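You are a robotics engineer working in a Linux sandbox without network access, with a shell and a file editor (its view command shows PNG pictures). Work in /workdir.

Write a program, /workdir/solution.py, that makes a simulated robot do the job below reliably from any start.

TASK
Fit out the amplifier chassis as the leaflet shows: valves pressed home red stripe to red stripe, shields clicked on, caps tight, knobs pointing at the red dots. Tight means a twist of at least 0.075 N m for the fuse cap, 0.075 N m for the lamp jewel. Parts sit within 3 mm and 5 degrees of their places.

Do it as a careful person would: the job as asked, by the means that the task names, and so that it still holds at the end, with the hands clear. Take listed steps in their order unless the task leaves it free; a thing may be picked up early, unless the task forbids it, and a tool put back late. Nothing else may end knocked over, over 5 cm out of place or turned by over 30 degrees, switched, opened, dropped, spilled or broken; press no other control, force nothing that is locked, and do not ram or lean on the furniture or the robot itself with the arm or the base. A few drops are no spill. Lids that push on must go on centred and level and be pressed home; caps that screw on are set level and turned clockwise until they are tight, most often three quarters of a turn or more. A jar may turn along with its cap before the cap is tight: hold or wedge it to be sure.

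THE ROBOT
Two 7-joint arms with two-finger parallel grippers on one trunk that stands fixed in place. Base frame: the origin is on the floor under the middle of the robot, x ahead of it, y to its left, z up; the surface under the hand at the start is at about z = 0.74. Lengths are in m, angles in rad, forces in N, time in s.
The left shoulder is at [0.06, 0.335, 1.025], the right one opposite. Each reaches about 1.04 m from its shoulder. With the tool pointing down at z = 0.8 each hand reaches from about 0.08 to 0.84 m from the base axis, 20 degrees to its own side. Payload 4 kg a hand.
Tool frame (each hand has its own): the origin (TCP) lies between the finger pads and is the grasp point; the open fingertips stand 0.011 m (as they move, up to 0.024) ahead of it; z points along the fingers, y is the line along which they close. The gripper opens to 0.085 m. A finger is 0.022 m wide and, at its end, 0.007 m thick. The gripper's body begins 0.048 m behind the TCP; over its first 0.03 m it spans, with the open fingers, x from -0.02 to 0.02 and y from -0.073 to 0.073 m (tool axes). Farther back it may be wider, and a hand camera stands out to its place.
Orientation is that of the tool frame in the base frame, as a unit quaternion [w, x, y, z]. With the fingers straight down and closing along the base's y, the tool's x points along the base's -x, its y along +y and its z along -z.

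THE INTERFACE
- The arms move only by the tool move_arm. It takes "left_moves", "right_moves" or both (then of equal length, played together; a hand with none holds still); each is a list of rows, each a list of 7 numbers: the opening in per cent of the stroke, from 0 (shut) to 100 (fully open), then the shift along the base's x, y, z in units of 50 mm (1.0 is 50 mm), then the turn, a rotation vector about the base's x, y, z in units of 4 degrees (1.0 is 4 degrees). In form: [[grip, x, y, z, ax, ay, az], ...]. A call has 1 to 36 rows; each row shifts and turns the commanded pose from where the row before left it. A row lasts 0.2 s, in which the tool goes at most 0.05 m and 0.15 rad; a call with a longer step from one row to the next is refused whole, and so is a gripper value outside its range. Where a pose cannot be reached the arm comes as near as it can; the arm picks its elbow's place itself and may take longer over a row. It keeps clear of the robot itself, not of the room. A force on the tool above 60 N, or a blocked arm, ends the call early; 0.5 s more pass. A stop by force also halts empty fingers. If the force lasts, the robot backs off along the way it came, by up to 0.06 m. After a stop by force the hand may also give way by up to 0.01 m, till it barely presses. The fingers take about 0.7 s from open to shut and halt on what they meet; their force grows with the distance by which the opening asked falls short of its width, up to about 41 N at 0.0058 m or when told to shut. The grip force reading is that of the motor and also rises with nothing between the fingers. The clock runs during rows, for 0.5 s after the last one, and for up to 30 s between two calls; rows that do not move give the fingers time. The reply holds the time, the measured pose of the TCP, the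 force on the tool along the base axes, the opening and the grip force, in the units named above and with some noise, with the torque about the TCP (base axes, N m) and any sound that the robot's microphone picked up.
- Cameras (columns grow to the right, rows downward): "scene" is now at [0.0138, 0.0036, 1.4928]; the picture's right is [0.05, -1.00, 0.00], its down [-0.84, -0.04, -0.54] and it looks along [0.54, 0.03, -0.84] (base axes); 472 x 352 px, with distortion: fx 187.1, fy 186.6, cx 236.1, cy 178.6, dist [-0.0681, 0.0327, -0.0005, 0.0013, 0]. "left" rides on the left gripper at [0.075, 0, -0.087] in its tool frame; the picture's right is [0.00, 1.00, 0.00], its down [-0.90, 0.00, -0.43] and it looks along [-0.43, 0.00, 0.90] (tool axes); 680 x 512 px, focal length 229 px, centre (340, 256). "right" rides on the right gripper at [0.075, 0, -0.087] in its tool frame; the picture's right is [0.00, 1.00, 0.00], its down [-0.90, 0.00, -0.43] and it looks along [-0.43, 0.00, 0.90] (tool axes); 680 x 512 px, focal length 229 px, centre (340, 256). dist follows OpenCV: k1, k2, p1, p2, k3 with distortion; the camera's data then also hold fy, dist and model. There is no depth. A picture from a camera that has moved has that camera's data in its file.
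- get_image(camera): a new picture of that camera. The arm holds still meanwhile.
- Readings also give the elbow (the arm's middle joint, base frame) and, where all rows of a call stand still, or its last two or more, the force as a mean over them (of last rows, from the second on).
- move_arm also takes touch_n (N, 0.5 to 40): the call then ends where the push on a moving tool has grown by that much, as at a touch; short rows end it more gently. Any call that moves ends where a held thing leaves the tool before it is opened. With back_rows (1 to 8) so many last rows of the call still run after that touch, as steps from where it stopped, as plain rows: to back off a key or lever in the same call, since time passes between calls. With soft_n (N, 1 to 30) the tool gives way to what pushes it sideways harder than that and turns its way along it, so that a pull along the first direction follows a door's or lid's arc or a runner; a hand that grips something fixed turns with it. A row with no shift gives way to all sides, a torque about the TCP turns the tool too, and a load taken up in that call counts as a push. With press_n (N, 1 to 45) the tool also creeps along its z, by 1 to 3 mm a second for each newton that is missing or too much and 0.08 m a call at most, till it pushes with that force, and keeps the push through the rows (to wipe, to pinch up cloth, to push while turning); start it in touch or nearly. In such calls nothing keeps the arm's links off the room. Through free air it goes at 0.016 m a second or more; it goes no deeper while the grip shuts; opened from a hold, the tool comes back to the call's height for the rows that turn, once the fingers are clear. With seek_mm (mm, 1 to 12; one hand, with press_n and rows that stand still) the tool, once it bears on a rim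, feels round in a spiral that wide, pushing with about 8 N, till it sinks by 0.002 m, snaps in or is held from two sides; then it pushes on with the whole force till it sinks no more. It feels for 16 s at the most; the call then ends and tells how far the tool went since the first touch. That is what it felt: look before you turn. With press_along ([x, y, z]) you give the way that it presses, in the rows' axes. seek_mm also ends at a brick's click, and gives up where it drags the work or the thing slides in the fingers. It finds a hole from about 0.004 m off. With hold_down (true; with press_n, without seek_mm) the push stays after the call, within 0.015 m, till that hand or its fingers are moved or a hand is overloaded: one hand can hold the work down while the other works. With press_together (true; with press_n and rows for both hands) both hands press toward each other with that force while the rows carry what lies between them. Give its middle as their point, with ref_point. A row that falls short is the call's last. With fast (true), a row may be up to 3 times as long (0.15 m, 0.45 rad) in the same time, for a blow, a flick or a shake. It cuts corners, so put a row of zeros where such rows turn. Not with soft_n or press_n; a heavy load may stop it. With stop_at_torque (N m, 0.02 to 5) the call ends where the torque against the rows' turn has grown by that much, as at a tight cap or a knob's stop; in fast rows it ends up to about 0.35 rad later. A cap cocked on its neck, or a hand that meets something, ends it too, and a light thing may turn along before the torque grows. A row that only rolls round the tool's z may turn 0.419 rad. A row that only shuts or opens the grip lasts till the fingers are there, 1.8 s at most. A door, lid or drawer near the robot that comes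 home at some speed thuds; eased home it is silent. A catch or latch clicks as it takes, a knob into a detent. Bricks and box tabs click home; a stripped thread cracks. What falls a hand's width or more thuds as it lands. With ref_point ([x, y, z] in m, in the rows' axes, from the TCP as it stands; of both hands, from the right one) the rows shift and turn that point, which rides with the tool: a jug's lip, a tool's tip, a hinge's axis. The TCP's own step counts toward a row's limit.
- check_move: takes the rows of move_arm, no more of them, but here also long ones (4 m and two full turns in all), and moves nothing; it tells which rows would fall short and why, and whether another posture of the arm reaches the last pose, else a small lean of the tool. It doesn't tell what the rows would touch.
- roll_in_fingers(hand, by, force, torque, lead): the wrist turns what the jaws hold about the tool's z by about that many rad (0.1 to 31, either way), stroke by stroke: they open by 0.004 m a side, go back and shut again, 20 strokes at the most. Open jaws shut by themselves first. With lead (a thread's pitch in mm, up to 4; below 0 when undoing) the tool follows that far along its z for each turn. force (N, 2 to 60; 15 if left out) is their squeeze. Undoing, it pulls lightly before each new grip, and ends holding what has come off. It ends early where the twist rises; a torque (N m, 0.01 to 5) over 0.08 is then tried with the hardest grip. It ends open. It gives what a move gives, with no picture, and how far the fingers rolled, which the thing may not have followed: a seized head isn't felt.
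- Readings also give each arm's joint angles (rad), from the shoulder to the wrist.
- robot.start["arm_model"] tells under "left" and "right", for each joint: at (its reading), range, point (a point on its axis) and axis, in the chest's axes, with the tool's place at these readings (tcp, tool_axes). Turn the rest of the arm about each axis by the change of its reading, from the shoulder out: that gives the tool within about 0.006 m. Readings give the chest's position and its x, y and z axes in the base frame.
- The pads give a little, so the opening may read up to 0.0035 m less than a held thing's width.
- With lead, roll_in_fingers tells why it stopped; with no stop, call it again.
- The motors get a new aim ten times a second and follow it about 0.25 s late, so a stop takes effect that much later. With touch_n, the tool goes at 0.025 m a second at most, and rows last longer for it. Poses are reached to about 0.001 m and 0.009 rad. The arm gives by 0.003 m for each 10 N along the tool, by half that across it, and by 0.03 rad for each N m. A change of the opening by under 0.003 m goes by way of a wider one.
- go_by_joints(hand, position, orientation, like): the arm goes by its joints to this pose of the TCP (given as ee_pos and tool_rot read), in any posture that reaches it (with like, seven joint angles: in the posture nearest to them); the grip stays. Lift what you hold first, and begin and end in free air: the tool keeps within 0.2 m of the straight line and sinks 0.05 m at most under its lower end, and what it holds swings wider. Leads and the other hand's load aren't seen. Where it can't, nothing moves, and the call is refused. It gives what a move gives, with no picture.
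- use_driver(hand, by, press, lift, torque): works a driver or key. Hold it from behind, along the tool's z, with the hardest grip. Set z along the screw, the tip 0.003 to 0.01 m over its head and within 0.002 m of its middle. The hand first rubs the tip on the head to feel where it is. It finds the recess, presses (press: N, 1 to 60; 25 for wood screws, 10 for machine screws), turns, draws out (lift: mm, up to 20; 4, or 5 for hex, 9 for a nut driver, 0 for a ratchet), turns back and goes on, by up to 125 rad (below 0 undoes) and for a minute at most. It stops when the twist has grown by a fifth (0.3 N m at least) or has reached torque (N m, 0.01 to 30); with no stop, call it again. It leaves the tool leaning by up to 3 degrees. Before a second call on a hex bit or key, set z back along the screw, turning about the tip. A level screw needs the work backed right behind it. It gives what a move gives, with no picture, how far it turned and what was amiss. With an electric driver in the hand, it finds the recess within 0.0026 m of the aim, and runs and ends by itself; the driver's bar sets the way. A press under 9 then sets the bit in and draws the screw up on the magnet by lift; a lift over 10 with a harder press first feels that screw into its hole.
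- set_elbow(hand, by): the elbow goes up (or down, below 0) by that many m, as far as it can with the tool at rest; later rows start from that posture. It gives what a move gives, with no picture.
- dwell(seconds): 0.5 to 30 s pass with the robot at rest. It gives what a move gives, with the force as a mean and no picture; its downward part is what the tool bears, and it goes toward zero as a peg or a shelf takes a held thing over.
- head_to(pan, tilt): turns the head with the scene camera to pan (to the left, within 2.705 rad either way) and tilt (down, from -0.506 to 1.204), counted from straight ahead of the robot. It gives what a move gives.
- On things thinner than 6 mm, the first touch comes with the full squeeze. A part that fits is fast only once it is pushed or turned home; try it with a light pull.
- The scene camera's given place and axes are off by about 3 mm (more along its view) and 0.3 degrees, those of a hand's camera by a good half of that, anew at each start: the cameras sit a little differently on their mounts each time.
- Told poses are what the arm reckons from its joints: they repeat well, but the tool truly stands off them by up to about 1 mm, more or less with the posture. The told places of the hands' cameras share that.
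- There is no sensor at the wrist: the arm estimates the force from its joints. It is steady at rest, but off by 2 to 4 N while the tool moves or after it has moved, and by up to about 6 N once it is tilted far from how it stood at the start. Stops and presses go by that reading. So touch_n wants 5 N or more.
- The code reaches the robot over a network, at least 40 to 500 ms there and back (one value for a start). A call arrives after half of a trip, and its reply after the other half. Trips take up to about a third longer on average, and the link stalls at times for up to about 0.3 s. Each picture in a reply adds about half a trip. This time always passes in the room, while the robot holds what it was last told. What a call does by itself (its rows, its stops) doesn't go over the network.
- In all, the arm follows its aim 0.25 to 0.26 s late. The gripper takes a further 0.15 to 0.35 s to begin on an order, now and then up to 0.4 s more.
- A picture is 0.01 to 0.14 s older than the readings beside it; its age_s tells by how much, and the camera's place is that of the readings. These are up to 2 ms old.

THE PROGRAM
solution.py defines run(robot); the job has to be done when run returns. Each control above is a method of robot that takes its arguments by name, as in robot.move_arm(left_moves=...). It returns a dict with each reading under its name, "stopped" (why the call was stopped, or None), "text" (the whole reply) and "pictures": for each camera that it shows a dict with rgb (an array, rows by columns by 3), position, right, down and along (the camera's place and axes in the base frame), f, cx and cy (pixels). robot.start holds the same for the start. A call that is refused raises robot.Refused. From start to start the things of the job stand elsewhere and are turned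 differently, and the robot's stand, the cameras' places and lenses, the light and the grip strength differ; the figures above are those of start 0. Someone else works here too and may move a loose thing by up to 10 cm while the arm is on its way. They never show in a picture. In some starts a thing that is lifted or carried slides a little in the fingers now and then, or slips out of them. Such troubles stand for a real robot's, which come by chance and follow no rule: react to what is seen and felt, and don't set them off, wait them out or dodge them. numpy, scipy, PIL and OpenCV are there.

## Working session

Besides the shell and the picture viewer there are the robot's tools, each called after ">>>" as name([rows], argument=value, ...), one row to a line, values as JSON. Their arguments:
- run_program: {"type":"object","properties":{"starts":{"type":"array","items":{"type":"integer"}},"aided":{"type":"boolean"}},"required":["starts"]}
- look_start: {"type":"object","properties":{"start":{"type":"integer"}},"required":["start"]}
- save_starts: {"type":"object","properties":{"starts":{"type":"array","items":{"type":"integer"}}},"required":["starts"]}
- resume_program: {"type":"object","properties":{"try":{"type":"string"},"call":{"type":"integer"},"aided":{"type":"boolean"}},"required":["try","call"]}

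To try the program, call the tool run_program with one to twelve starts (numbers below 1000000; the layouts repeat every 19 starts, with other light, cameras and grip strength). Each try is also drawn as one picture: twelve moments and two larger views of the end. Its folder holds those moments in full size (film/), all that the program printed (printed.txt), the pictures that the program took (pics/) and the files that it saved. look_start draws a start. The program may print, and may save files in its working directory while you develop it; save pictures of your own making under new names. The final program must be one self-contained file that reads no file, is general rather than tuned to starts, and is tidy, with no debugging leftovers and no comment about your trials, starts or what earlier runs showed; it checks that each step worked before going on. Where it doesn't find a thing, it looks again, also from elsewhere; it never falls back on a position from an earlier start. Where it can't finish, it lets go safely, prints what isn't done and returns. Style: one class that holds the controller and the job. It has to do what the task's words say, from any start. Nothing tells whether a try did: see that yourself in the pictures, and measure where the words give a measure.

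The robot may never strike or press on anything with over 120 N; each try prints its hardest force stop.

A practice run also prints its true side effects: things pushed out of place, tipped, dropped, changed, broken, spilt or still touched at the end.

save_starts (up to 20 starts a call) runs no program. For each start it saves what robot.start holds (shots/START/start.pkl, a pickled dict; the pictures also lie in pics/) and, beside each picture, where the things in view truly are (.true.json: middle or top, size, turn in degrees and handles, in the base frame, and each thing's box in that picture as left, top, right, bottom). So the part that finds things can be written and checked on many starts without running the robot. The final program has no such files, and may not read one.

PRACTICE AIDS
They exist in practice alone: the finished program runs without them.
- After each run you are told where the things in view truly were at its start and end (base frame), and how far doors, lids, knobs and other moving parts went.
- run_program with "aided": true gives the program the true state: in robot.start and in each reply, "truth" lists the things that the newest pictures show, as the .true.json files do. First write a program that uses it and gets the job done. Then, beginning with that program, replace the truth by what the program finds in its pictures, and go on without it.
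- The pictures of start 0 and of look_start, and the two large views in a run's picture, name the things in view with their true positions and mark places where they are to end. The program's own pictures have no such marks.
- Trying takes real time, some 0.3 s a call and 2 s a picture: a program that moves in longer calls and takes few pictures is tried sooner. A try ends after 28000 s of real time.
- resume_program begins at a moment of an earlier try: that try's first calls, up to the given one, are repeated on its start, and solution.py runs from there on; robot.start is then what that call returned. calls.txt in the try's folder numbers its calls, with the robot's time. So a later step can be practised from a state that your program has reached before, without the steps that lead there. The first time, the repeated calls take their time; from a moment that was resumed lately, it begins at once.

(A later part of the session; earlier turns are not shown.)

```bash
cd /workdir; sed -n 1,478p runs/015_start0/log.txt | cut -c1-200 | grep -v "^[0-9#]*   > move_arm {'touch_n': 6}" | awk 'NR<=230'
```

```text
26#20 calibrated left 6 [-1.2  1.   0.7  0.5 -1.2  2.4] [514.3   0.1 796.5] -0.10
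82#63 survey left 14 [np.int64(214), -320] [-70 252 -46]
82#63    rectifier[-38 275  -2]0/1.12 small valve[-101  230  -14]0/1.02 power valve[135 306 -15]0/1.01 small valve[-96 282 -14]0/0.99 power valve[ 13 217  -9]0/0.99 bulb[-184    6  -43]0/0.93 small va
117#83 calibrated right 6 [ 0.4  0.8 -1.   1.6  1.9 -1.4] [514.6  -0.  796.1] 0.00
167#125 survey right 14 [np.int64(214), np.int64(-206)] [-44 -50 -46]
167#125    thumb nut[  39 -350  -51]0/1.22 thumb nut[  95 -350  -51]0/1.18 thumb nut[ -17 -350  -51]0/1.18 thumb nut[ -73 -350  -51]0/1.08 shield[ 102 -303  -23]0/1.04 fuse cap[-186 -244  -47]0/1.02 k
192#135 seen right bulb@[-184    6  -43] tilt 0 tr 1.08 |err [-0.5 -0.4  0.5] ttilt 0
192#135 grasp right slant 0 insert 0.51 [   0.    0. -140.]
199#139   glimpse 0.68 bulb@[-184    6  -43] tilt 0 tr 1.00 |err [-0.7 -0.4  0.5] ttilt 0
206#143   shut 10.00 41.10 off [-0.   0.4 -0.5] F [-1.9, 1.1, -0.8]
208#144 on right insert 0.43 [ 0. -0. 90.]
215#147   load bulb@[-59 -72  37] tilt 0 tr 1.00 |err [-0.5 -0.1  0.2] ttilt 1 | slid 0.00 tr 0.48
215#147   hover bulb@[-59 -72  37] tilt 0 tr 1.00 |err [-0.5 -0.1  0.2] ttilt 1 marks 3 [0.4 0.2 0. ]
220#150   touch [0.4 0.1 0.1] True [-1.6, 0.2, -1.2]
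231#160 check bulb@[-58 -72  14] tilt 0 tr 0.97 |err [-0.4  0.2  0.4] ttilt 0 off [0.4 0.  0.4] lean gain 0.09
240#169 unclear right fuse@[-156  294  -35] tilt 23 tr 0.70 |err [-1.9  6.1  1.4] ttilt 0
240#169 !! fuse: the fuse is not plain to see
261#180 unclear left fuse@[-44 388 -47] tilt 86 tr 0.52
261#180 !! fuse: the fuse is not plain to see
281#191 unclear right fuse@[-155  288  -37] tilt 2 tr 0.66 |err [-0.3  0.1 -0.4] ttilt 0
281#191 !! fuse: the fuse is not plain to see
296#202 unclear left fuse@[-86 357 -49] tilt 100 tr 0.57
296#202 !! fuse: the fuse is not plain to see
303#208   noway left [-78 395  16] [25.   0.1 79.9] -> [-65 393  -4] [  0.  -25.  -55.1] no route [ 23.6 132. ]
303#208 unclear left fuse@[-45 386 -47] tilt 73 tr 0.51
303#208 !! fuse: the fuse is not plain to see
317#219 unclear right fuse@[-155  289  -36] tilt 2 tr 0.69 |err [-0.2  0.6  0.5] ttilt 0
317#219 !! fuse: the fuse is not plain to see
333#230 unclear left fuse@[-86 358 -49] tilt 95 tr 0.53
333#230 !! fuse: the fuse is not plain to see
335#233   noway left [-71 450  11] [  0.  25. 125.] -> [-47 354  -3] [  0. -25. -55.] no route [100.5 179.9]
339#236 unclear left fuse@[-41 389 -53] tilt 90 tr 0.52
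339#236 !! fuse: the fuse is not plain to see
389#278 survey left 14 [np.int64(214), np.int64(-206)] [-70 252 -46]
389#278    small valve[-102  230  -14]0/1.11 rectifier[-39 275  -2]0/1.08 small valve[-96 282 -14]0/1.08 power valve[ 13 217  -9]0/1.03 power valve[135 306 -15]0/1.02 small valve[-44 224 -14]0/0.99 fu
449#322 survey right 14 [np.int64(214), np.int64(-206)] [-44 -54 -46]
449#322    thumb nut[ -17 -350  -51]0/1.16 thumb nut[  39 -350  -51]0/1.16 thumb nut[  95 -350  -51]0/1.14 thumb nut[ -73 -350  -51]0/1.13 fuse cap[-186 -244  -47]0/1.06 knob[  19 -195  -48]0/1.00 jew
466#331 unclear right fuse@[-154  288  -36] tilt 3 tr 0.65 |err [-0.   0.4  0.8] ttilt 0
466#331 !! fuse: the fuse is not plain to see
478#340 unclear right fuse@[-154  290  -37] tilt 7 tr 0.57 |err [ 0.1  2.5 -0.1] ttilt 0
478#340 !! fuse: the fuse is not plain to see
488#349 unclear right fuse@[-154  290  -36] tilt 6 tr 0.60 |err [-0.   2.2  0.4] ttilt 0
488#349 !! fuse: the fuse is not plain to see
505#360 !! fuse: the fuse is not there
530#379   check left hand would fall short: row 18 (row 18: joint 1 at its end (1 is at the shoulder); short by 0.01 m and 0.07 rad; another posture of the arm reaches the last pose)
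530#380   check left hand would fall short: row 9, 10, 11, 12, 13, 14, 15, 16, 17, 18, 19, 20, 21, 22, 23 (row 9: joint 3, 7 at its end (1 is at the shoulder); short by 0.009 m and 0.157 rad; another 
530#380   noway left [ 22 351 102] [-25.   -0.1 270. ] -> [ 31 103 101] [  0.  25. 180.] route [248.3  90.2]
530#381   check left hand would fall short: row 23, 24, 25, 26, 27 (row 23: joint 1 at its end (1 is at the shoulder); short by 0.005 m and 0.035 rad; another posture of the arm reaches the last pose)
530#382   check left hand would fall short: row 9, 10, 11, 12, 13, 14, 15, 16, 17, 18, 19, 20, 21 (row 9: joint 1, 7 at its end (1 is at the shoulder); short by 0.017 m and 0.209 rad; another posture 
530#382   noway left [ 22 351 102] [-25.   -0.1 270. ] -> [-95  81  95] [ 25.   0. 135.] route [294.7 139.6]
540#386   check left hand would fall short: row 4, 5, 6, 7 (row 4: joint 1, 6 at its end (1 is at the shoulder); short by 0.016 m and 0.07 rad; another posture of the arm reaches the last pose)
540#387   check left hand would fall short: row 12, 13, 14, 15, 16, 17, 18, 19, 20, 21, 22, 23, 24 (row 12: joint 1, 6 at its end (1 is at the shoulder); short by 0.004 m and 0.052 rad; another postur
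540#387   noway left [ 22 255 101] [25.  0. 90.] -> [-20  81  95] [ 25.   0. 405.] route [179.9  44.8]
556#399 survey left 11 [np.int64(214), np.int64(-206)] [-70 252 -46]
556#399    rectifier[-39 275  -2]0/1.10 power valve[135 306 -15]0/1.02 small valve[-102  230  -14]0/0.99 power valve[ 13 217  -9]0/0.98 small valve[-44 224 -14]0/0.97 small valve[-96 282 -14]0/0.96 fu
615#443 survey right 14 [np.int64(214), np.int64(-206)] [-70 252 -46]
615#443    thumb nut[ -17 -350  -51]0/1.17 thumb nut[  39 -350  -51]0/1.16 thumb nut[ -73 -350  -51]0/1.12 fuse cap[-186 -244  -47]0/1.05 knob[  19 -195  -48]0/1.01 knob[ -26 -204  -48]0/1.00 thumb nu
615#443   noway right [-153 -210  136] [ -0.  -25.1  -0. ] -> [-92 294  49] [  0. -25.  -0.] no route [514.7   0.3]
629#449 unclear right fuse@[-155  289  -36] tilt 0 tr 0.67 |err [-0.9  0.8  0. ] ttilt 0
629#449 !! fuse: the fuse is not plain to see
638#458 seen right fuse@[-155  289  -36] tilt 0 tr 0.85 |err [-0.9  0.6  0. ] ttilt 0
638#458 grasp right slant 0 insert 0.58 [   0.    0. -150.]
644#462   glimpse 0.64 fuse@[-155  288  -36] tilt 0 tr 0.88 |err [-0.9  0.4  0. ] ttilt 0
650#465   shut 6.50 39.50 off [-0.  -0.2 -0.2] F [0.3, -0.3, -1.8]
652#466 on right insert 0.40 [  -0.    -0.1 -180. ]
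658#469   load fuse@[ -57 -122   47] tilt 0 tr 0.88 |err [-0.1  0.6  0. ] ttilt 1 | slid 9.00 tr 0.19
658#469   hover fuse@[ -57 -122   47] tilt 0 tr 0.88 |err [-0.1  0.6  0. ] ttilt 1 marks 5 [-0.1  0.4  0. ]
662#471   touch [ 0.6 -0.3 -0.1] False [-1.1, 0.2, 1.9]
664#472   press [ 0.7 -0.4 -0.1] False [-2.0, 0.1, 7.1]
676#482 check fuse@[ -58 -121   15] tilt 0 tr 0.68 |err [-0.5  0.8 -0. ] ttilt 0 off [0.4 0.6 0. ] lean gain 0.05
686#491 seen right jewel@[-127 -133  -45] tilt 0 tr 0.82 |err [0.1 0.5 0. ] ttilt 0
686#491 grasp right slant 0 insert 0.72 [  0.   0. -20.]
694#495   glimpse 0.66 jewel@[-127 -133  -45] tilt 0 tr 0.85 |err [-0.1  0.3  0. ] ttilt 0
701#499   shut 20.40 41.30 off [ 0.7  0.4 -0.2] F [-1.6, 0.9, -1.0]
703#500 on right insert 0.42 [0. 0. 0.]
706#503   load jewel@[-58 -72  50] tilt 0 tr 0.85 |err [-0.8  0.3 -0. ] ttilt 0 | slid 0.50 tr 0.59
706#503   hover jewel@[-58 -72  50] tilt 0 tr 0.85 |err [-0.8  0.3 -0.5] ttilt 0 marks 5 [-0.1 -0.2  0. ]
710#505   touch [ 0.  -0.1  1.9] False [-0.2, 2.0, 0.6]
712#506   press [ 0.  -0.1  1.8] False [-1.5, 1.1, 6.5]
712#507   > roll_in_fingers {'by': 12, 'force': 15, 'torque': 0.1, 'lead': 1.0}  ['fingers rolled: 12.008', 'strokes: 5']
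760#508   > roll_in_fingers {'by': 12, 'force': 15, 'torque': 0.1, 'lead': 1.0} the twist at the wrist rose to the torque asked for ['fingers rolled: 0.384', 'strokes: 2']
782#518 check jewel@[-57 -72  24] tilt 0 tr 0.90 |err [0.  0.2 2.1] ttilt 0 off [0.8 0.  2.1] lean gain 0.00
792#527 check jewel@[-59 -72  23] tilt 0 tr 0.86 |err [-1.5  0.4  1.1] ttilt 0 off [-0.7  0.2  1.1] lean gain 0.04
812#538 seen left fuse cap@[-186 -244  -47] tilt 0 tr 1.01 |err [-0.7  0.3  0. ] ttilt 0
812#538 grasp left slant 0 insert 1.00 [ 0.  0. 40.]
819#542   glimpse 0.82 fuse cap@[-186 -244  -47] tilt 0 tr 1.05 |err [-0.7  0.3  0. ] ttilt 0
825#545   shut 17.50 40.40 off [ 0.3 -0.2  0.2] F [-0.8, -0.2, 1.1]
827#546 on left insert 0.81 [ 0. -0. 60.]
831#549   load fuse cap@[ -57 -122   52] tilt 0 tr 1.05 |err [-0.1 -0.1 -0.3] ttilt 0 | slid 0.00 tr 0.53
831#549   hover fuse cap@[ -57 -122   52] tilt 0 tr 1.05 |err [-0.1 -0.1 -0.3] ttilt 0 marks 2 [ 0.3 -0.4  0. ]
836#552   touch [ 0.  -0.1  1.8] False [-1.6, -0.8, 0.8]
838#553   press [ 0.  -0.1  1.8] False [-3.1, 0.2, 5.4]
838#554   > roll_in_fingers {'by': 12, 'force': 15, 'torque': 0.1, 'lead': 1.0}  ['fingers rolled: 12.008', 'strokes: 6']
895#555   > roll_in_fingers {'by': 12, 'force': 15, 'torque': 0.1, 'lead': 1.0} the twist at the wrist rose to the torque asked for ['fingers rolled: 0.209', 'strokes: 2']
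917#565 check fuse cap@[ -58 -122   27] tilt 0 tr 0.86 |err [-1.1  0.2  0.4] ttilt 0 off [-0.2  0.   0.4] lean gain 0.06
929#574 seen left small valve@[-102  229  -14] tilt 0 tr 1.04 mark -169.5 |err [-0.8 -0.7  0. ] ttilt 0 merr -3.5
929#574 grasp left slant 0 insert 0.24 [ 0.  0. 50.]
938#578   glimpse 0.79 small valve@[-102  229  -14] tilt 0 tr 1.05 mark -169.2 |err [-1.  -0.7  0. ] ttilt 0 merr -3.2
945#582   shut 20.80 40.70 off [-0.1 -0.1  0.2] F [-1.8, -1.6, 2.0]
947#583 on left insert 0.18 [-0.1  0.2 40. ]
951#586   load small valve@[  0 125  53] tilt 0 tr 1.05 mark -180.0 |err [-0.2 -0.5 -0.5] ttilt 1 merr -3.0 | slid -1.50 tr 0.51
951#586   hover small valve@[  0 125  55] tilt 0 tr 1.05 mark 169.5 |err [-0.2 -0.6  1. ] ttilt 1 merr -13.5 marks 7 [ 0.1 -0.1  0. ]
955#588   touch [ 0.1 -0.3  5.2] False [-0.9, -0.8, 0.6]
955#589   > move_arm {'press_n': 16}  ['heard: snap']
957#589   press [ 0.2 -0.4  0.1] True [-5.9, 1.3, 13.7]
968#599 check small valve@[  1 125  34] tilt 0 tr 0.80 mark -166.6 |err [-0.   0.1  0.4] ttilt 0 merr -1.6 off [0.4 0.  0.4] lean gain 0.01
978#608 check small valve@[  0 125  33] tilt 0 tr 0.89 mark -164.1 |err [-0.8  0.3 -0.2] ttilt 0 merr 0.9 off [-0.4  0.2 -0.2] lean gain 0.01
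978#608 grasp left slant 0 insert 0.17 [ 0.  0. 30.]
985#612   glimpse 0.56 small valve@[  0 125  33] tilt 0 tr 0.81 mark -163.2 |err [-0.6  0.3 -0.2] ttilt 0 merr 1.8
991#615   shut 20.80 40.20 off [ 0.1 -0.8 -0. ] F [-2.2, -2.1, 0.6]
1005#626 check small valve@[  0 125  34] tilt 0 tr 0.77 mark 178.8 |err [-0.2  0.1  0.8] ttilt 1 merr 0.8 off [0.2 0.  0.8] lean gain 0.00
1022#635 seen left small valve@[-96 281 -14] tilt 0 tr 0.97 mark -128.0 |err [-1.   0.4  0. ] ttilt 0 merr -2.0
1022#635 grasp left slant 0 insert 0.62 [ 0.  0. 40.]
1027#639   glimpse 0.75 small valve@[-96 281 -14] tilt 0 tr 0.99 mark -127.6 |err [-1.   0.4  0. ] ttilt 0 merr -1.6
1034#643   shut 20.80 40.30 off [-0.2 -0.5 -0.5] F [-0.7, -0.2, 0.6]
1036#644 on left insert 0.46 [  0.    0.3 -10. ]
1041#647   load small valve@[-1 35 53] tilt 0 tr 0.99 mark 179.9 |err [-0.2 -0.1 -0.6] ttilt 0 merr -1.1 | slid -1.00 tr 0.49
1041#647   hover small valve@[-1 35 53] tilt 0 tr 0.99 mark 179.9 |err [-0.2 -0.1 -0.6] ttilt 0 merr -1.1 marks 8 [ 0.1 -0.1  0. ]
1044#649   touch [-0.1 -0.2  5.2] False [-1.9, -1.6, -0.2]
1044#650   > move_arm {'press_n': 16}  ['heard: snap']
1046#650   press [-0.1 -0.3 -0.1] True [-7.5, 3.0, 16.7]
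1058#660 check small valve@[ 0 35 34] tilt 0 tr 0.79 mark -179.0 |err [-0.8 -0.1  0.2] ttilt 0 merr -0.0 off [-0.2 -0.2  0.2] lean gain 0.02
1087#671 seen left small valve@[-45 223 -14] tilt 0 tr 0.98 mark 139.2 |err [-0.5  0.6  0. ] ttilt 0 merr 0.2
1087#671 grasp left slant 0 insert 1.13 [   0.    0. -100.]
1099#676   glimpse 0.80 small valve@[-44 223 -14] tilt 0 tr 1.00 mark 139.1 |err [ 0.1 -0.   0. ] ttilt 0 merr 0.1
1106#680   shut 20.80 40.10 off [-0.4 -0.2  0.2] F [-1.8, 1.3, 1.4]
1108#681 on left insert 0.34 [ -0.1  -0.1 -60. ]
1113#684   load small valve@[ 0 81 53] tilt 0 tr 1.00 mark 179.8 |err [ 0.6 -0.2 -0.9] ttilt 1 merr 0.8 | slid 1.00 tr 0.57
1113#684   hover small valve@[ 0 81 52] tilt 0 tr 1.00 mark -177.6 |err [ 0.6 -0.2 -1.9] ttilt 1 merr 3.4 marks 4 [-0.2 -0.3  0. ]
1116#686   touch [0.6 0.6 3.5] False [-1.5, -1.3, -1.3]
1116#687   > move_arm {'press_n': 16}  ['heard: snap']
1118#687   press [ 0.8  0.1 -1. ] True [-5.6, -0.1, 16.0]
1131#697 check small valve@[ 0 81 32] tilt 1 tr 0.73 mark 179.0 |err [-0.7  0.9 -1.6] ttilt 0 merr 2.0 off [-0.2  0.  -1.6] lean gain 0.04
1141#706 check small valve@[ 0 80 32] tilt 0 tr 0.75 mark 179.0 |err [-0.3  0.1 -1.7] ttilt 0 merr 2.0 off [ 0.2  0.  -1.7] lean gain 0.01
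1141#706 grasp left slant 0 insert 0.44 [ 0.  0. 60.]
1148#710   glimpse 0.70 small valve@[ 0 80 32] tilt 0 tr 0.78 mark 173.6 |err [-0.3 -0.1 -1.7] ttilt 0 merr -3.4
1155#714   shut 20.80 41.30 off [ 0.5 -0.4  0.2] F [-2.5, 0.9, 1.5]
1167#725 check small valve@[ 1 80 35] tilt 0 tr 0.83 mark -176.7 |err [ 0.1 -0.1  1.2] ttilt 1 merr 0.3 off [ 0.6 -0.2  1.2] lean gain 0.00
1177#734 check small valve@[ 0 80 35] tilt 2 tr 0.82 mark -174.3 |err [-1.1  0.   1.2] ttilt 1 merr 2.7 off [0.6 0.  1.1] lean gain 0.02
1177#734 grasp left slant 0 insert 0.42 [-0.1  2.3 70. ]
1183#738   glimpse 0.67 small valve@[ 1 80 35] tilt 1 tr 0.84 mark -173.2 |err [-0.1 -0.3  1.1] ttilt 1 merr 3.8
1190#742   shut 21.10 40.80 off [ 0.1 -0.1 -0.3] F [-1.1, 0.7, 0.6]
1206#754 check small valve@[ 1 80 34] tilt 3 tr 0.83 mark 174.0 |err [0.5 0.3 0.7] ttilt 1 merr -2.0 off [-0.4 -0.8  0.6] lean gain 0.07
1216#763 check small valve@[ 1 79 30] tilt 2 tr 0.77 mark 168.5 |err [-0.1 -1.  -3. ] ttilt 1 merr -7.5 off [ 0.8 -0.  -3.1] lean gain 0.02
1216#763 grasp left slant 0 insert 0.43 [ -2.1   0.8 -70. ]
1223#767   glimpse 0.73 small valve@[ 1 79 30] tilt 2 tr 0.82 mark 168.9 |err [ 0.1 -0.7 -3. ] ttilt 1 merr -7.1
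1230#771   shut 20.80 40.50 off [0.  0.2 0. ] F [-1.2, -0.1, 1.4]
1230#772   > move_arm {'touch_n': 35}  ['heard: pop']
1232#772 on left insert 0.34 [  0.2   0.1 -60. ]
1234#775   load small valve@[ 0 80 53] tilt 0 tr 0.82 mark 179.7 |err [-0.5 -0.  -3.4] ttilt 2 merr -7.3 | slid 0.50 tr 0.54
1234#775   hover small valve@[ 0 80 53] tilt 0 tr 0.82 mark 179.7 |err [-0.5 -0.  -3.9] ttilt 2 merr -7.3 marks 4 [-0.2 -0.1  0. ]
1237#777   touch [-0.1 -0.2  1. ] False [-0.4, 0.0, -1.6]
1237#778   > move_arm {'press_n': 16}  ['heard: snap']
1239#778   press [ 0.3 -0.2 -3.8] True [-6.8, 1.7, 16.9]
1250#788 check small valve@[ 0 80 32] tilt 0 tr 0.85 mark -169.1 |err [-0.5  0.1 -1.9] ttilt 0 merr 3.9 off [ 0.   0.  -1.9] lean gain 0.01
1260#797 check small valve@[ 0 79 34] tilt 3 tr 0.79 mark -169.0 |err [-0.7 -0.9  0.8] ttilt 0 merr 4.0 off [-0.   0.5  0.7] lean gain 0.02
1260#797 grasp left slant 0 insert 0.42 [-2.9  0.4 70. ]
1269#801   glimpse 0.70 small valve@[ 0 79 34] tilt 3 tr 0.83 mark -168.8 |err [-0.7 -0.9  0.8] ttilt 0 merr 4.2
1276#805   shut 20.80 40.90 off [0.2 0.2 0.4] F [-2.1, 0.0, 0.7]
1288#816 check small valve@[-2 77 36] tilt 7 tr 0.88 mark -175.6 |err [-1.4 -1.7  1.2] ttilt 2 merr 8.4 off [-0.4  0.2  2. ] lean gain 0.13
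1297#825 check small valve@[-1 79 33] tilt 0 tr 0.81 mark 179.3 |err [-0.2  0.4 -1. ] ttilt 2 merr 3.3 off [-0.7 -0.7  0. ] lean gain 0.00
1314#836 seen right shield@[  96 -248  -22] tilt 0 tr 0.85 |err [-1.2  0.9  1.8] ttilt 0
1314#836 grasp right slant 0 insert 0.82 [ -0.3   0.3 100. ]
1322#840   glimpse 0.71 shield@[  97 -248  -23] tilt 0 tr 0.87 |err [-1.   1.   0.5] ttilt 0
1329#844   shut 27.60 41.00 off [ 0.3 -0.1 -0.5] F [-0.3, -0.6, -0.8]
1331#845 on right insert 0.82 [   0.    0. -130.]
1337#848   load shield@[  0  35 108] tilt 0 tr 0.87 |err [-0.5  0.2 -2.4] ttilt 0 | slid -3.50 tr 0.80
1337#848   hover shield@[  0  35 112] tilt 0 tr 0.87 |err [-0.5  0.2  1.1] ttilt 0 marks 4 [-0.2 -0.1  0. ]
1344#850   touch [ 0.4 -0.6  0.9] True [-1.4, 1.6, 1.0]
1354#860 check shield@[ 0 35 33] tilt 0 tr 0.98 |err [-0.8  0.1  0. ] ttilt 0 off [-0.2  0.   0. ] lean gain 0.01
1369#869 seen right shield@[ 214 -267  -23] tilt 0 tr 0.85 |err [0.2 1.4 0.5] ttilt 0
1369#869 grasp right slant 0 insert 1.08 [ 0.  0. 50.]
1375#873   glimpse 0.81 shield@[ 214 -267  -23] tilt 0 tr 0.93 |err [0.  1.4 0.5] ttilt 0
1382#877   shut 28.10 40.80 off [-0.  -0.1 -0.1] F [-0.6, 1.6, -1.0]
1385#878 on right insert 0.93 [  -0.2    0.1 -130. ]
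1396#882   load shield@[  1  80 108] tilt 0 tr 0.93 |err [-0.  -0.7 -0.3] ttilt 0 | slid -0.50 tr 0.74
1396#882   hover shield@[  1  80 109] tilt 0 tr 0.93 |err [-0.  -0.7  0.2] ttilt 0 marks 3 [-0.1  0.1  0. ]
1402#885   touch [ 0.1 -0.4 10.5] False [-2.4, 1.7, 0.7]
1402#886   > move_arm {'press_n': 12, 'seek_mm': 3} stopped in row 6 (right hand): it sank and bears again, or is held from two sides; the commanded pose is now the measured one ['the right tool went 
1405#886   seek [-0.1 -1.  -0. ] True [-0.9, 0.4, -0.4]
1415#896 check shield@[ 0 80 34] tilt 0 tr 0.97 |err [-0.5  0.3  0.6] ttilt 0 off [0.  0.2 0.6] lean gain 0.01
1426#905 seen right shield@[ 102 -303  -23] tilt 0 tr 0.84 |err [-1.1 -0.1  0.5] ttilt 0
1426#905 grasp right slant 0 insert 1.02 [  0.   0. -90.]
1432#909   glimpse 0.76 shield@[ 102 -303  -23] tilt 0 tr 0.90 |err [-1.1 -0.3  0.5] ttilt 0
1438#912   shut 28.10 40.50 off [0.6 0.2 0.2] F [-1.4, 1.4, -0.1]
1440#913 on right insert 1.02 [  -0.1    0.1 -130. ]
1448#916   load shield@[  1 124 107] tilt 0 tr 0.90 |err [ 0.4  0.5 -0.1] ttilt 0 | slid -1.50 tr 0.75
1448#916   hover shield@[  1 124 109] tilt 0 tr 0.90 |err [0.4 0.5 1.4] ttilt 0 marks 1 [-0.   0.1  0. ]
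1456#919   touch [ 0.4 -0.1  0.9] True [-2.6, -0.2, -0.7]
1468#929 check shield@[  0 125  34] tilt 0 tr 0.95 |err [-0.4  0.1  0.4] ttilt 0 off [0.  0.  0.4] lean gain 0.01
1480#940 seen left power valve@[135 307 -15] tilt 0 tr 1.02 mark 109.4 |err [-1.1  1.4  0. ] ttilt 0 merr 4.4
1480#940 grasp left slant 0 insert 0.54 [  0.   0. -80.]
1491#944   glimpse 0.81 power valve@[135 306 -15] tilt 0 tr 1.01 mark 106.6 |err [-1.1  0.4  0. ] ttilt 0 merr 1.6
1497#948   shut 28.30 41.20 off [-0.2  0.2 -0.1] F [-2.5, 1.7, 1.4]
1500#949 on left insert 0.54 [  0.    0.1 -10. ]
1512#953   load power valve@[ -1 -67  69] tilt 0 tr 1.01 mark -179.8 |err [-0.2  0.4  0.6] ttilt 1 merr 1.2 | slid -0.50 tr 0.68
1512#953   hover power valve@[ -1 -67  70] tilt 0 tr 1.01 mark 179.6 |err [-0.2  0.4  1.1] ttilt 1 merr 0.6 marks 5 [ 0.  -0.1  0. ]
1516#956   touch [ 0.1 -0.4  6.1] False [-2.5, 0.5, 1.2]
1516#957   > move_arm {'press_n': 25}  ['heard: snap']
1519#957   press [ 0.9 -0.3  0.5] True [-7.0, 2.9, 23.4]
1531#967 check power valve@[  1 -68  42] tilt 1 tr 0.84 mark 178.6 |err [-0.6 -0.4  0.6] ttilt 1 merr -1.4 off [ 1.1 -1.   0.6] lean gain 0.04
1543#976 seen left power valve@[ 13 217  -9] tilt 0 tr 0.95 mark 121.0 |err [-0.2  0.1  0. ] ttilt 0 merr 2.0
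1543#976 grasp left slant 0 insert 0.72 [  0.   0. -60.]
1556#981   glimpse 0.81 power valve@[ 13 217  -9] tilt 0 tr 0.98 mark 119.8 |err [-0.6  0.1  0. ] ttilt 0 merr 0.8
1563#985   shut 28.30 40.20 off [0.3 0.5 0.1] F [-1.1, 0.8, 0.8]
1566#986 on left insert 0.73 [0.  0.1 0. ]
1579#990   load power valve@[  0 -19  68] tilt 0 tr 0.98 mark -179.9 |err [-0.2 -0.1  0.3] ttilt 0 merr 1.1 | slid -1.00 tr 0.69
1579#990   hover power valve@[  0 -19  69] tilt 0 tr 0.98 mark 179.0 |err [-0.2 -0.1  1.3] ttilt 0 merr 0.0 marks 5 [ 0.1 -0.1  0. ]
1582#992   touch [ 0.5 -0.1  7.1] False [-1.0, -0.1, -3.7]
1582#993   > move_arm {'press_n': 25}  ['heard: snap']
1584#993   press [ 1.5 -0.8  1.3] True [-7.0, 6.7, 22.4]
1595#1003 check power valve@[  2 -19  42] tilt 0 tr 0.89 mark 179.6 |err [0.3 0.3 0.8] ttilt 1 merr -0.4 off [ 2.  -0.8  0.8] lean gain 0.00
1610#1014 check power valve@[  2 -18  42] tilt 3 tr 0.92 mark 179.0 |err [-0.1  1.1  0.7] ttilt 1 merr -1.0 off [ 3.  -1.5  0.6] lean gain 0.14
1610#1014 grasp right slant 0 insert 0.59 [  2.1   2.  -60. ]
1616#1018   glimpse 0.75 power valve@[  1 -19  43] tilt 3 tr 0.88 mark 178.1 |err [-0.7  0.6  1.1] ttilt 1 merr -1.9
1622#1021   shut 27.60 41.20 off [ 0.2 -0.1  0.7] F [0.4, 1.6, 0.1]
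1634#1032 check power valve@[ -1 -18  43] tilt 0 tr 0.81 mark 176.7 |err [-1.3  0.1  1.7] ttilt 1 merr -5.3 off [-0.6  0.   1.7] lean gain 0.01
1646#1041 check power valve@[  0 -16  41] tilt 2 tr 0.75 mark 178.7 |err [-1.1  1.8 -0.9] ttilt 1 merr -3.3 off [-1.7  1.5 -0.9] lean gain 0.06
1666#1052 seen left rectifier@[-39 275  -2] tilt 0 tr 0.98 mark -162.9 |err [-0.5 -0.2  0. ] ttilt 0 merr -1.9
1666#1052 grasp left slant 0 insert 0.73 [ 0.  0. 80.]
1676#1056   glimpse 0.83 rectifier@[-39 275  -2] tilt 0 tr 1.05 mark -163.5 |err [-0.3 -0.2  0. ] ttilt 0 merr -2.5
1683#1060   shut 34.80 40.90 off [-0.5  0.6 -0.2] F [-1.5, 0.1, -0.4]
1685#1061 on left insert 0.73 [-0.  0. 60.]
1692#1064   load rectifier@[   0 -121   76] tilt 0 tr 1.05 mark 179.8 |err [0.1 0.7 0.2] ttilt 1 merr -2.2 | slid 0.50 tr 0.73
1692#1064   hover rectifier@[   0 -121   75] tilt 0 tr 1.05 mark 177.2 |err [ 0.1  0.7 -0.3] ttilt 1 merr -4.8 marks 2 [0.3 0.2 0. ]
1697#1067   touch [ 0.4 -0.5  5.1] False [-1.6, -0.6, -1.3]
1697#1068   > move_arm {'press_n': 25}  ['heard: snap']
1699#1068   press [ 0.6 -0.5 -0.4] True [-4.4, 3.3, 22.0]
1712#1078 check rectifier@[   1 -122   48] tilt 0 tr 0.80 mark -176.1 |err [ 0.1  0.1 -0.6] ttilt 0 merr -0.1 off [ 1.   0.  -0.6] lean gain 0.00
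1728#1089 check rectifier@[   0 -122   49] tilt 1 tr 0.89 mark -175.6 |err [-0.9 -0.2  0.2] ttilt 0 merr 0.4 off [ 0.6 -0.4  0.2] lean gain 0.05
```

```bash
cd /workdir; sed -n 1,478p runs/015_start0/log.txt | cut -c1-260 | grep -v "^[0-9#]*   > move_arm {'touch_n': 6}" | awk 'NR>230' | head -150
```

```text
1728#1089 grasp right slant 0 insert 0.32 [ 0.1  0.7 60. ]
1740#1094   glimpse 0.85 rectifier@[   0 -122   48] tilt 1 tr 0.93 mark -176.8 |err [-0.9 -0.2 -0.2] ttilt 0 merr -0.8
1747#1098   shut 35.20 41.20 off [ 0.4 -0.1  0.4] F [-2.6, 1.2, 0.5]
1760#1109 check rectifier@[   0 -122   49] tilt 1 tr 0.89 mark -178.7 |err [-0.3 -0.2  0.2] ttilt 1 merr 0.3 off [-0.4  0.   0.2] lean gain 0.03
1782#1120 seen left knob@[-115 -176  -48] tilt 0 tr 0.73 mark 105.5 |err [-0.5 -0.5  0.5] ttilt 0 merr -4.5
1782#1120 grasp left slant 0 insert 0.65 [   0.    0. -110.]
1795#1125   glimpse 0.57 knob@[-115 -175  -48] tilt 0 tr 0.73 mark 103.5 |err [-1.1 -0.3  0.5] ttilt 0 merr -6.5
1802#1129   shut 20.80 40.80 off [-0.2  0.6 -0.6] F [-1.4, 0.9, 1.0]
1804#1130 on left insert 0.33 [  0.    0.1 150. ]
1810#1133   load knob@[-58 119  36] tilt 0 tr 0.73 mark 0.1 |err [-0.3  0.6 -0.2] ttilt 1 merr -5.9 | slid -1.00 tr 0.46
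1810#1133   hover knob@[-58 119  36] tilt 0 tr 0.73 mark 0.1 |err [-0.3  0.6 -0.2] ttilt 1 merr -5.9 marks 4 [-0.2 -0.   0. ]
1815#1136   touch [ 0.  -0.2 -0.3] True [-1.8, 0.0, -1.0]
1825#1146 check knob@[-58 118  11] tilt 0 tr 0.72 mark 4.3 |err [-1.1  0.4  0.5] ttilt 0 merr -1.7 off [-0.6  0.2  0.5] lean gain 0.03
1835#1155 check knob@[-59 118  11] tilt 0 tr 0.73 mark 5.8 |err [-1.3  0.2  0.9] ttilt 0 merr -0.2 off [-0.8  0.   0.9] lean gain 0.00
1835#1155 grasp left slant 0 insert 0.48 [   0.    0. -180.]
1841#1159   glimpse 0.75 knob@[-59 118  11] tilt 5 tr 0.81 mark 5.3 |err [-1.3  0.3  0.9] ttilt 0 merr -0.7
1847#1162   shut 20.80 40.70 off [-0.3 -0.4 -0. ] F [-2.2, -1.7, 1.2]
1859#1173 check knob@[-58 118  11] tilt 0 tr 0.70 mark 5.4 |err [-1.1 -0.2  0.4] ttilt 0 merr 3.4 off [-0.6 -0.4  0.4] lean gain 0.03
1868#1182 check knob@[-58 118  11] tilt 0 tr 0.66 mark 1.8 |err [-0.5 -0.   0.9] ttilt 0 merr -0.2 off [ 0.  -0.2  0.9] lean gain 0.03
1880#1191 seen left knob@[ -94 -249  -48] tilt 0 tr 0.83 mark -72.4 |err [-1.9 -0.1  0.5] ttilt 0 merr 6.6
1880#1191 grasp left slant 0 insert 0.74 [  0.   0. 110.]
1886#1195   glimpse 0.70 knob@[ -94 -249  -48] tilt 0 tr 0.86 mark -72.9 |err [-1.9 -0.   0.5] ttilt 0 merr 6.1
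1894#1199   shut 20.40 40.90 off [ 0.4 -0.5 -0.1] F [-2.3, -0.9, 0.6]
1896#1200 on left insert 0.42 [  -0.    -0.2 -180. ]
1901#1203   load knob@[-57  72  36] tilt 0 tr 0.86 mark -0.1 |err [-0.9  0.1 -0.2] ttilt 0 merr 6.9 | slid -1.00 tr 0.48
1901#1203   hover knob@[-57  72  36] tilt 0 tr 0.86 mark -0.1 |err [-0.9  0.1 -0.2] ttilt 0 merr 6.9 marks 4 [-0.2 -0.   0. ]
1906#1206   touch [ 0.3 -0.2 -0.1] True [-1.6, 1.5, 1.3]
1916#1216 check knob@[-58  72  11] tilt 0 tr 0.71 mark -8.1 |err [-1.1 -0.   0. ] ttilt 0 merr -1.1 off [-0.6 -0.2  0. ] lean gain 0.03
1925#1225 check knob@[-58  72  11] tilt 0 tr 0.80 mark -5.8 |err [-1.1 -0.2  0.8] ttilt 0 merr 1.2 off [-0.6 -0.4  0.8] lean gain 0.01
1925#1225 grasp left slant 0 insert 0.58 [   0.    0. -170.]
1930#1229   glimpse 0.77 knob@[-58  72  11] tilt 1 tr 0.86 mark -5.5 |err [-1.1 -0.1  0.8] ttilt 0 merr 1.5
1936#1232   shut 20.40 41.10 off [0.3 0.  0.1] F [-0.6, -1.5, 0.4]
1947#1243 check knob@[-58  72  12] tilt 0 tr 0.59 mark -2.2 |err [-0.5  0.2  1.1] ttilt 0 merr -0.2 off [0.  0.  1.1] lean gain 0.00
1959#1252 seen left knob@[ -26 -205  -48] tilt 0 tr 0.79 mark 35.7 |err [-0.7 -0.6  0.5] ttilt 0 merr 0.7
1959#1252 grasp left slant 0 insert 0.83 [ 0.  0. 50.]
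1969#1256   glimpse 0.59 knob@[ -26 -205  -48] tilt 0 tr 0.79 mark 36.1 |err [-0.7 -0.6  0.5] ttilt 0 merr 1.1
1976#1260   shut 20.40 41.20 off [0.7 0.4 0. ] F [-1.8, 0.0, 0.0]
1979#1261 on left insert 0.51 [-0.  0. 10.]
1984#1264   load knob@[-59  26  35] tilt 0 tr 0.79 mark -0.3 |err [-1.2 -0.1 -1.3] ttilt 0 merr 2.7 | slid -4.00 tr 0.30
1984#1264   hover knob@[-59  26  35] tilt 0 tr 0.79 mark -0.3 |err [-1.2 -0.1 -1.3] ttilt 0 merr 2.7 marks 3 [ 0.3 -0.3  0. ]
1989#1267   touch [ 0.3 -0.3  8.7] False [-3.3, -0.1, 1.1]
1991#1268   press [ 1.6 -0.   8.6] False [-3.3, 2.1, 8.5]
1991#1269   > move_arm {'press_n': 10, 'seek_mm': 3} stopped in row 6 (left hand): it sank and bears again, or is held from two sides; the commanded pose is now the measured one ['the left tool went since the first touch: [-0.0029, 0.0, -0.0102]', 'heard: snap
1996#1269   seek [-1.4 -0.2 -1.4] True [0.1, -0.3, 1.1]
2012#1279 check knob@[-59  26  12] tilt 0 tr 0.85 mark -1.7 |err [-1.2 -0.   1. ] ttilt 0 merr 0.3 off [-0.6 -0.2  1. ] lean gain 0.01
2029#1290 seen right knob@[  18 -195  -48] tilt 0 tr 0.73 mark -37.0 |err [-1.6  0.1  0.5] ttilt 0 merr 5.0
2029#1290 grasp right slant 0 stand 2.84 [ 0.  0. 70.]
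2040#1294 !! knob: the knob seems to have been moved
2055#1304 seen right knob@[  19 -195  -48] tilt 0 tr 0.86 mark -38.8 |err [-1.1  0.3  0.5] ttilt 0 merr 3.2
2055#1304 grasp right slant 0 stand 3.06 [ 0.  0. 60.]
2066#1308   glimpse 0.58 knob@[  19 -195  -48] tilt 0 tr 0.84 mark -39.0 |err [-1.   0.3  0.5] ttilt 0 merr 3.0
2073#1312   shut 20.40 41.30 off [-0.3  0.5  0.2] F [-0.8, -0.4, 1.0]
2075#1313 on right stand 2.48 [  0.1   0.  -90. ]
2075#1314   check right hand would fall short: row 17, 18, 19, 20 (row 17: joint 1 at its end (1 is at the shoulder); short by 0.025 m and 0.262 rad; another posture of the arm reaches the last pose)
2075#1315   check right hand would fall short: row 7, 8, 9, 10, 11, 12, 13, 15, 16, 17, 18, 19, 20, 21, 22, 23, 24, 25, 26 (row 7: joint 1, 7 at its end (1 is at the shoulder); short by 0.017 m and 0.122 rad; another posture of the arm reaches the last pose)
2075#1315   noway right [  19 -195    1] [  -0.1   -0.1 -299.9] -> [-145    0  -11] [  0.1   0.  -90. ] route [254.4 150.1]
2075#1315 !! knob: no way there
2075#1315 on right stand 4.98 [  0.1   0.1 -60. ]
2075#1316   check right hand would fall short: row 18, 19, 20, 21, 22 (row 18: joint 1 at its end (1 is at the shoulder); short by 0.006 m and 0.07 rad; another posture of the arm reaches the last pose)
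2075#1317   check right hand would fall short: row 6, 7, 8, 9, 10, 11, 13, 14, 15, 16, 17, 18, 19, 20, 21, 22, 25 (row 6: joint 1, 7 at its end (1 is at the shoulder); short by 0.005 m and 0.035 rad; another posture of the arm reaches the last pose)
2075#1317   noway right [  19 -195    1] [  -0.1   -0.1 -299.9] -> [-145    0  -11] [  0.1   0.1 -60. ] route [254.3 120.1]
2075#1317 !! knob: no way there
2075#1317 on right stand 7.48 [  0.1   0.1 -30. ]
2075#1318   check right hand would fall short: row 20, 21, 22, 23, 24 (row 20: joint 1 at its end (1 is at the shoulder); short by 0.013 m and 0.175 rad; another posture of the arm reaches the last pose)
2075#1319   check right hand would fall short: row 6, 7, 8, 9, 11, 12, 13, 14, 15, 16, 17, 18, 21 (row 6: joint 1, 7 at its end (1 is at the shoulder); short by 0.009 m and 0.035 rad; another posture of the arm reaches the last pose)
2075#1319   noway right [  19 -195    1] [  -0.1   -0.1 -299.9] -> [-145    0  -11] [  0.1   0.1 -30. ] route [254.3  90.1]
2075#1319 !! knob: no way there
2075#1319 on right stand 9.98 [0.  0.1 0. ]
2075#1320   check right hand would fall short: row 22, 23, 24, 25, 26, 27 (row 22: joint 1 at its end (1 is at the shoulder); short by 0.004 m and 0.052 rad; another posture of the arm reaches the last pose)
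2075#1321   check right hand would fall short: row 7, 8, 9, 11, 12, 13, 14, 15, 16, 17, 20 (row 7: joint 1, 7 at its end (1 is at the shoulder); short by 0.009 m and 0.035 rad; another posture of the arm reaches the last pose)
2075#1321   noway right [  19 -195    1] [  -0.1   -0.1 -299.9] -> [-145    0  -11] [0.  0.1 0. ] route [254.4  60.1]
2075#1321 !! knob: no way there
2075#1321 on right stand 12.48 [-0.1  0.  90. ]
2075#1322   check right hand would fall short: row 14, 15, 16, 17, 19, 20 (row 14: joint 1, 7 at its end (1 is at the shoulder); short by 0.029 m and 0.035 rad; another posture of the arm reaches the last pose)
2075#1323   check right hand would fall short: row 4, 5, 6, 7, 8, 9, 10, 11, 12, 13, 14, 15, 16, 17, 18, 19, 20, 23, 24, 25, 26, 27, 28 (row 4: joint 1, 7 at its end (1 is at the shoulder); short by 0.014 m and 0.227 rad; another posture of the arm reaches the
2075#1323   noway right [  19 -195    1] [  -0.1   -0.1 -299.9] -> [-145    0  -11] [-0.1  0.  90. ] route [254.8  29.9]
2075#1323 !! knob: no way there
2075#1323 on right stand 14.98 [ -0.1  -0.1 120. ]
2075#1324   check right hand would fall short: row 16, 17 (row 16: joint 1 at its end (1 is at the shoulder); short by 0.021 m and 0.07 rad; another posture of the arm reaches the last pose)
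2075#1325   check right hand would fall short: row 4, 5, 6, 7, 8, 9, 10, 11, 12, 13, 14, 15, 16, 17, 18, 19, 20, 22, 23, 24, 25, 26 (row 4: joint 1, 7 at its end (1 is at the shoulder); short by 0.016 m and 0.244 rad; another posture of the arm reaches the las
2075#1325   noway right [  19 -195    1] [  -0.1   -0.1 -299.9] -> [-145    0  -11] [ -0.1  -0.1 120. ] route [254.8  59.9]
2075#1325 !! knob: no way there
2075#1325 on right stand 17.48 [ -0.1  -0.1 150. ]
2075#1326   check right hand would fall short: row 17, 18, 21 (row 17: joint 1 at its end (1 is at the shoulder); short by 0.025 m and 0.105 rad; another posture of the arm reaches the last pose)
2075#1327   check right hand would fall short: row 4, 5, 6, 7, 8, 9, 10, 11, 12, 13, 14, 15, 16, 17, 18, 19, 20, 21, 22, 23, 24 (row 4: joint 1, 7 at its end (1 is at the shoulder); short by 0.018 m and 0.244 rad; another posture of the arm reaches the last po
2075#1327   noway right [  19 -195    1] [  -0.1   -0.1 -299.9] -> [-145    0  -11] [ -0.1  -0.1 150. ] route [254.8  89.9]
2075#1327 !! knob: no way there
2075#1327 on right stand 19.98 [  -0.    -0.1 -180. ]
2075#1328   check right hand would fall short: row 20, 21, 22, 25 (row 20: joint 1 at its end (1 is at the shoulder); short by 0.01 m and 0.052 rad; another posture of the arm reaches the last pose)
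2075#1329   check right hand would fall short: row 4, 5, 6, 7, 8, 9, 10, 11, 12, 13, 14, 15, 16, 17, 18, 19, 20, 21, 22 (row 4: joint 1, 7 at its end (1 is at the shoulder); short by 0.01 m and 0.122 rad; another posture of the arm reaches the last pose)
2075#1329   noway right [  19 -195    1] [  -0.1   -0.1 -299.9] -> [-145    0  -11] [  -0.    -0.1 -180. ] route [254.7 119.9]
2075#1329 !! knob: no way there
2075#1329 on right stand 22.48 [   0.1   -0.1 -150. ]
2075#1330   check right hand would fall short: row 24, 25, 26, 29 (row 24: joint 1 at its end (1 is at the shoulder); short by 0.016 m and 0.122 rad; another posture of the arm reaches the last pose)
2075#1331   check right hand would fall short: row 4, 5, 6, 7, 8, 9, 10, 11, 12, 13, 14, 15, 16, 17, 18, 19, 20 (row 4: joint 1, 7 at its end (1 is at the shoulder); short by 0.012 m and 0.122 rad; another posture of the arm reaches the last pose)
2075#1331   noway right [  19 -195    1] [  -0.1   -0.1 -299.9] -> [-145    0  -11] [   0.1   -0.1 -150. ] route [254.6 149.9]
2075#1331 !! knob: no way there
2075#1331 on right stand 24.98 [   0.1   -0.1 -120. ]
2075#1332   check right hand would fall short: row 28, 29, 30, 31, 34 (row 28: joint 1 at its end (1 is at the shoulder); short by 0.009 m and 0.07 rad; another posture of the arm reaches the last pose)
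2075#1333   check right hand would fall short: row 7, 8, 9, 10, 11, 12, 13, 14, 15, 17, 18, 19, 20, 21, 22, 23, 24, 25, 26, 27, 28, 29, 30, 31 (row 7: joint 1, 7 at its end (1 is at the shoulder); short by 0.014 m and 0.122 rad; another posture of the arm reac
2075#1333   noway right [  19 -195    1] [  -0.1   -0.1 -299.9] -> [-145    0  -11] [   0.1   -0.1 -120. ] route [254.5 179.9]
2075#1333 !! knob: no way there
2075#1333 on right stand 27.55 [-0.1  0.1 30. ]
2075#1334   check right hand would fall short: row 19, 20, 21, 22, 23, 24, 25, 26, 27, 28 (row 19: joint 1 at its end (1 is at the shoulder); short by 0.003 m and 0.035 rad; another posture of the arm reaches the last pose)
2075#1335   check right hand would fall short: row 11, 12, 13, 14, 15, 16, 17, 18, 19, 20, 22, 23 (row 11: joint 1, 7 at its end (1 is at the shoulder); short by 0.03 m and 0.035 rad; another posture of the arm reaches the last pose)
2075#1335   noway right [  19 -195    1] [  -0.1   -0.1 -299.9] -> [-165   80  -11] [-0.1  0.1 30. ] route [330.6  30.1]
2075#1335 !! knob: no way there
2075#1335 on right stand 30.91 [-0.1  0.1 60. ]
2075#1336   check right hand would fall short: row 12, 13, 14, 15, 16, 17, 19, 20 (row 12: joint 1, 7 at its end (1 is at the shoulder); short by 0.029 m and 0.017 rad; another posture of the arm reaches the last pose)
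2075#1337   check right hand would fall short: row 26, 27, 28, 29, 30, 31 (row 26: joint 1 at its end (1 is at the shoulder); short by 0.011 m and 0.192 rad; another posture of the arm reaches the last pose)
2075#1337   noway right [  19 -195    1] [  -0.1   -0.1 -299.9] -> [-145    0  -11] [-0.1  0.1 60. ] route [254.7   0.2]
2075#1337 !! knob: no way there
2075#1337 on right stand 34.48 [  0.1   0.  -90. ]
2075#1338   check right hand would fall short: row 17, 18, 19, 20 (row 17: joint 1 at its end (1 is at the shoulder); short by 0.025 m and 0.262 rad; another posture of the arm reaches the last pose)
2075#1339   check right hand would fall short: row 7, 8, 9, 10, 11, 12, 13, 15, 16, 17, 18, 19, 20, 21, 22, 23, 24, 25, 26 (row 7: joint 1, 7 at its end (1 is at the shoulder); short by 0.017 m and 0.122 rad; another posture of the arm reaches the last pose)
2075#1339   noway right [  19 -195    1] [  -0.1   -0.1 -299.9] -> [-145    0  -11] [  0.1   0.  -90. ] route [254.4 150.1]
2075#1339 !! knob: no way there
2075#1339 on right stand 36.98 [  0.1   0.1 -60. ]
2075#1340   check right hand would fall short: row 18, 19, 20, 21, 22 (row 18: joint 1 at its end (1 is at the shoulder); short by 0.006 m and 0.07 rad; another posture of the arm reaches the last pose)
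2075#1341   check right hand would fall short: row 6, 7, 8, 9, 10, 11, 13, 14, 15, 16, 17, 18, 19, 20, 21, 22, 25 (row 6: joint 1, 7 at its end (1 is at the shoulder); short by 0.005 m and 0.035 rad; another posture of the arm reaches the last pose)
2075#1341   noway right [  19 -195    1] [  -0.1   -0.1 -299.9] -> [-145    0  -11] [  0.1   0.1 -60. ] route [254.3 120.1]
2075#1341 !! knob: no way there
2075#1341 on right stand 39.48 [  0.1   0.1 -30. ]
2075#1342   check right hand would fall short: row 20, 21, 22, 23, 24 (row 20: joint 1 at its end (1 is at the shoulder); short by 0.013 m and 0.175 rad; another posture of the arm reaches the last pose)
2075#1343   check right hand would fall short: row 6, 7, 8, 9, 11, 12, 13, 14, 15, 16, 17, 18, 21 (row 6: joint 1, 7 at its end (1 is at the shoulder); short by 0.009 m and 0.035 rad; another posture of the arm reaches the last pose)
2075#1343   noway right [  19 -195    1] [  -0.1   -0.1 -299.9] -> [-145    0  -11] [  0.1   0.1 -30. ] route [254.3  90.1]
2075#1343 !! knob: no way there
2075#1343 on right stand 41.98 [0.  0.1 0. ]
2075#1344   check right hand would fall short: row 22, 23, 24, 25, 26, 27 (row 22: joint 1 at its end (1 is at the shoulder); short by 0.004 m and 0.052 rad; another posture of the arm reaches the last pose)
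2075#1345   check right hand would fall short: row 7, 8, 9, 11, 12, 13, 14, 15, 16, 17, 20 (row 7: joint 1, 7 at its end (1 is at the shoulder); short by 0.009 m and 0.035 rad; another posture of the arm reaches the last pose)
2075#1345   noway right [  19 -195    1] [  -0.1   -0.1 -299.9] -> [-145    0  -11] [0.  0.1 0. ] route [254.4  60.1]
2075#1345 !! knob: no way there
2075#1345 on right stand 44.48 [-0.1  0.  90. ]
2075#1346   check right hand would fall short: row 14, 15, 16, 17, 19, 20 (row 14: joint 1, 7 at its end (1 is at the shoulder); short by 0.029 m and 0.035 rad; another posture of the arm reaches the last pose)
2075#1347   check right hand would fall short: row 4, 5, 6, 7, 8, 9, 10, 11, 12, 13, 14, 15, 16, 17, 18, 19, 20, 23, 24, 25, 26, 27, 28 (row 4: joint 1, 7 at its end (1 is at the shoulder); short by 0.014 m and 0.227 rad; another posture of the arm reaches the
2075#1347   noway right [  19 -195    1] [  -0.1   -0.1 -299.9] -> [-145    0  -11] [-0.1  0.  90. ] route [254.8  29.9]
2075#1347 !! knob: no way there
2075#1347 on right stand 46.98 [ -0.1  -0.1 120. ]
2075#1348   check right hand would fall short: row 16, 17 (row 16: joint 1 at its end (1 is at the shoulder); short by 0.021 m and 0.07 rad; another posture of the arm reaches the last pose)
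2075#1349   check right hand would fall short: row 4, 5, 6, 7, 8, 9, 10, 11, 12, 13, 14, 15, 16, 17, 18, 19, 20, 22, 23, 24, 25, 26 (row 4: joint 1, 7 at its end (1 is at the shoulder); short by 0.016 m and 0.244 rad; another posture of the arm reaches the las
2075#1349   noway right [  19 -195    1] [  -0.1   -0.1 -299.9] -> [-145    0  -11] [ -0.1  -0.1 120. ] route [254.8  59.9]
2075#1349 !! knob: no way there
2075#1349 on right stand 49.48 [ -0.1  -0.1 150. ]
2075#1350   check right hand would fall short: row 17, 18, 21 (row 17: joint 1 at its end (1 is at the shoulder); short by 0.025 m and 0.105 rad; another posture of the arm reaches the last pose)
2075#1351   check right hand would fall short: row 4, 5, 6, 7, 8, 9, 10, 11, 12, 13, 14, 15, 16, 17, 18, 19, 20, 21, 22, 23, 24 (row 4: joint 1, 7 at its end (1 is at the shoulder); short by 0.018 m and 0.244 rad; another posture of the arm reaches the last po
2075#1351   noway right [  19 -195    1] [  -0.1   -0.1 -299.9] -> [-145    0  -11] [ -0.1  -0.1 150. ] route [254.8  89.9]
2075#1351 !! knob: no way there
2075#1351 on right stand 51.98 [  -0.    -0.1 -180. ]
2075#1352   check right hand would fall short: row 20, 21, 22, 25 (row 20: joint 1 at its end (1 is at the shoulder); short by 0.01 m and 0.052 rad; another posture of the arm reaches the last pose)
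2075#1353   check right hand would fall short: row 4, 5, 6, 7, 8, 9, 10, 11, 12, 13, 14, 15, 16, 17, 18, 19, 20, 21, 22 (row 4: joint 1, 7 at its end (1 is at the shoulder); short by 0.01 m and 0.122 rad; another posture of the arm reaches the last pose)
```

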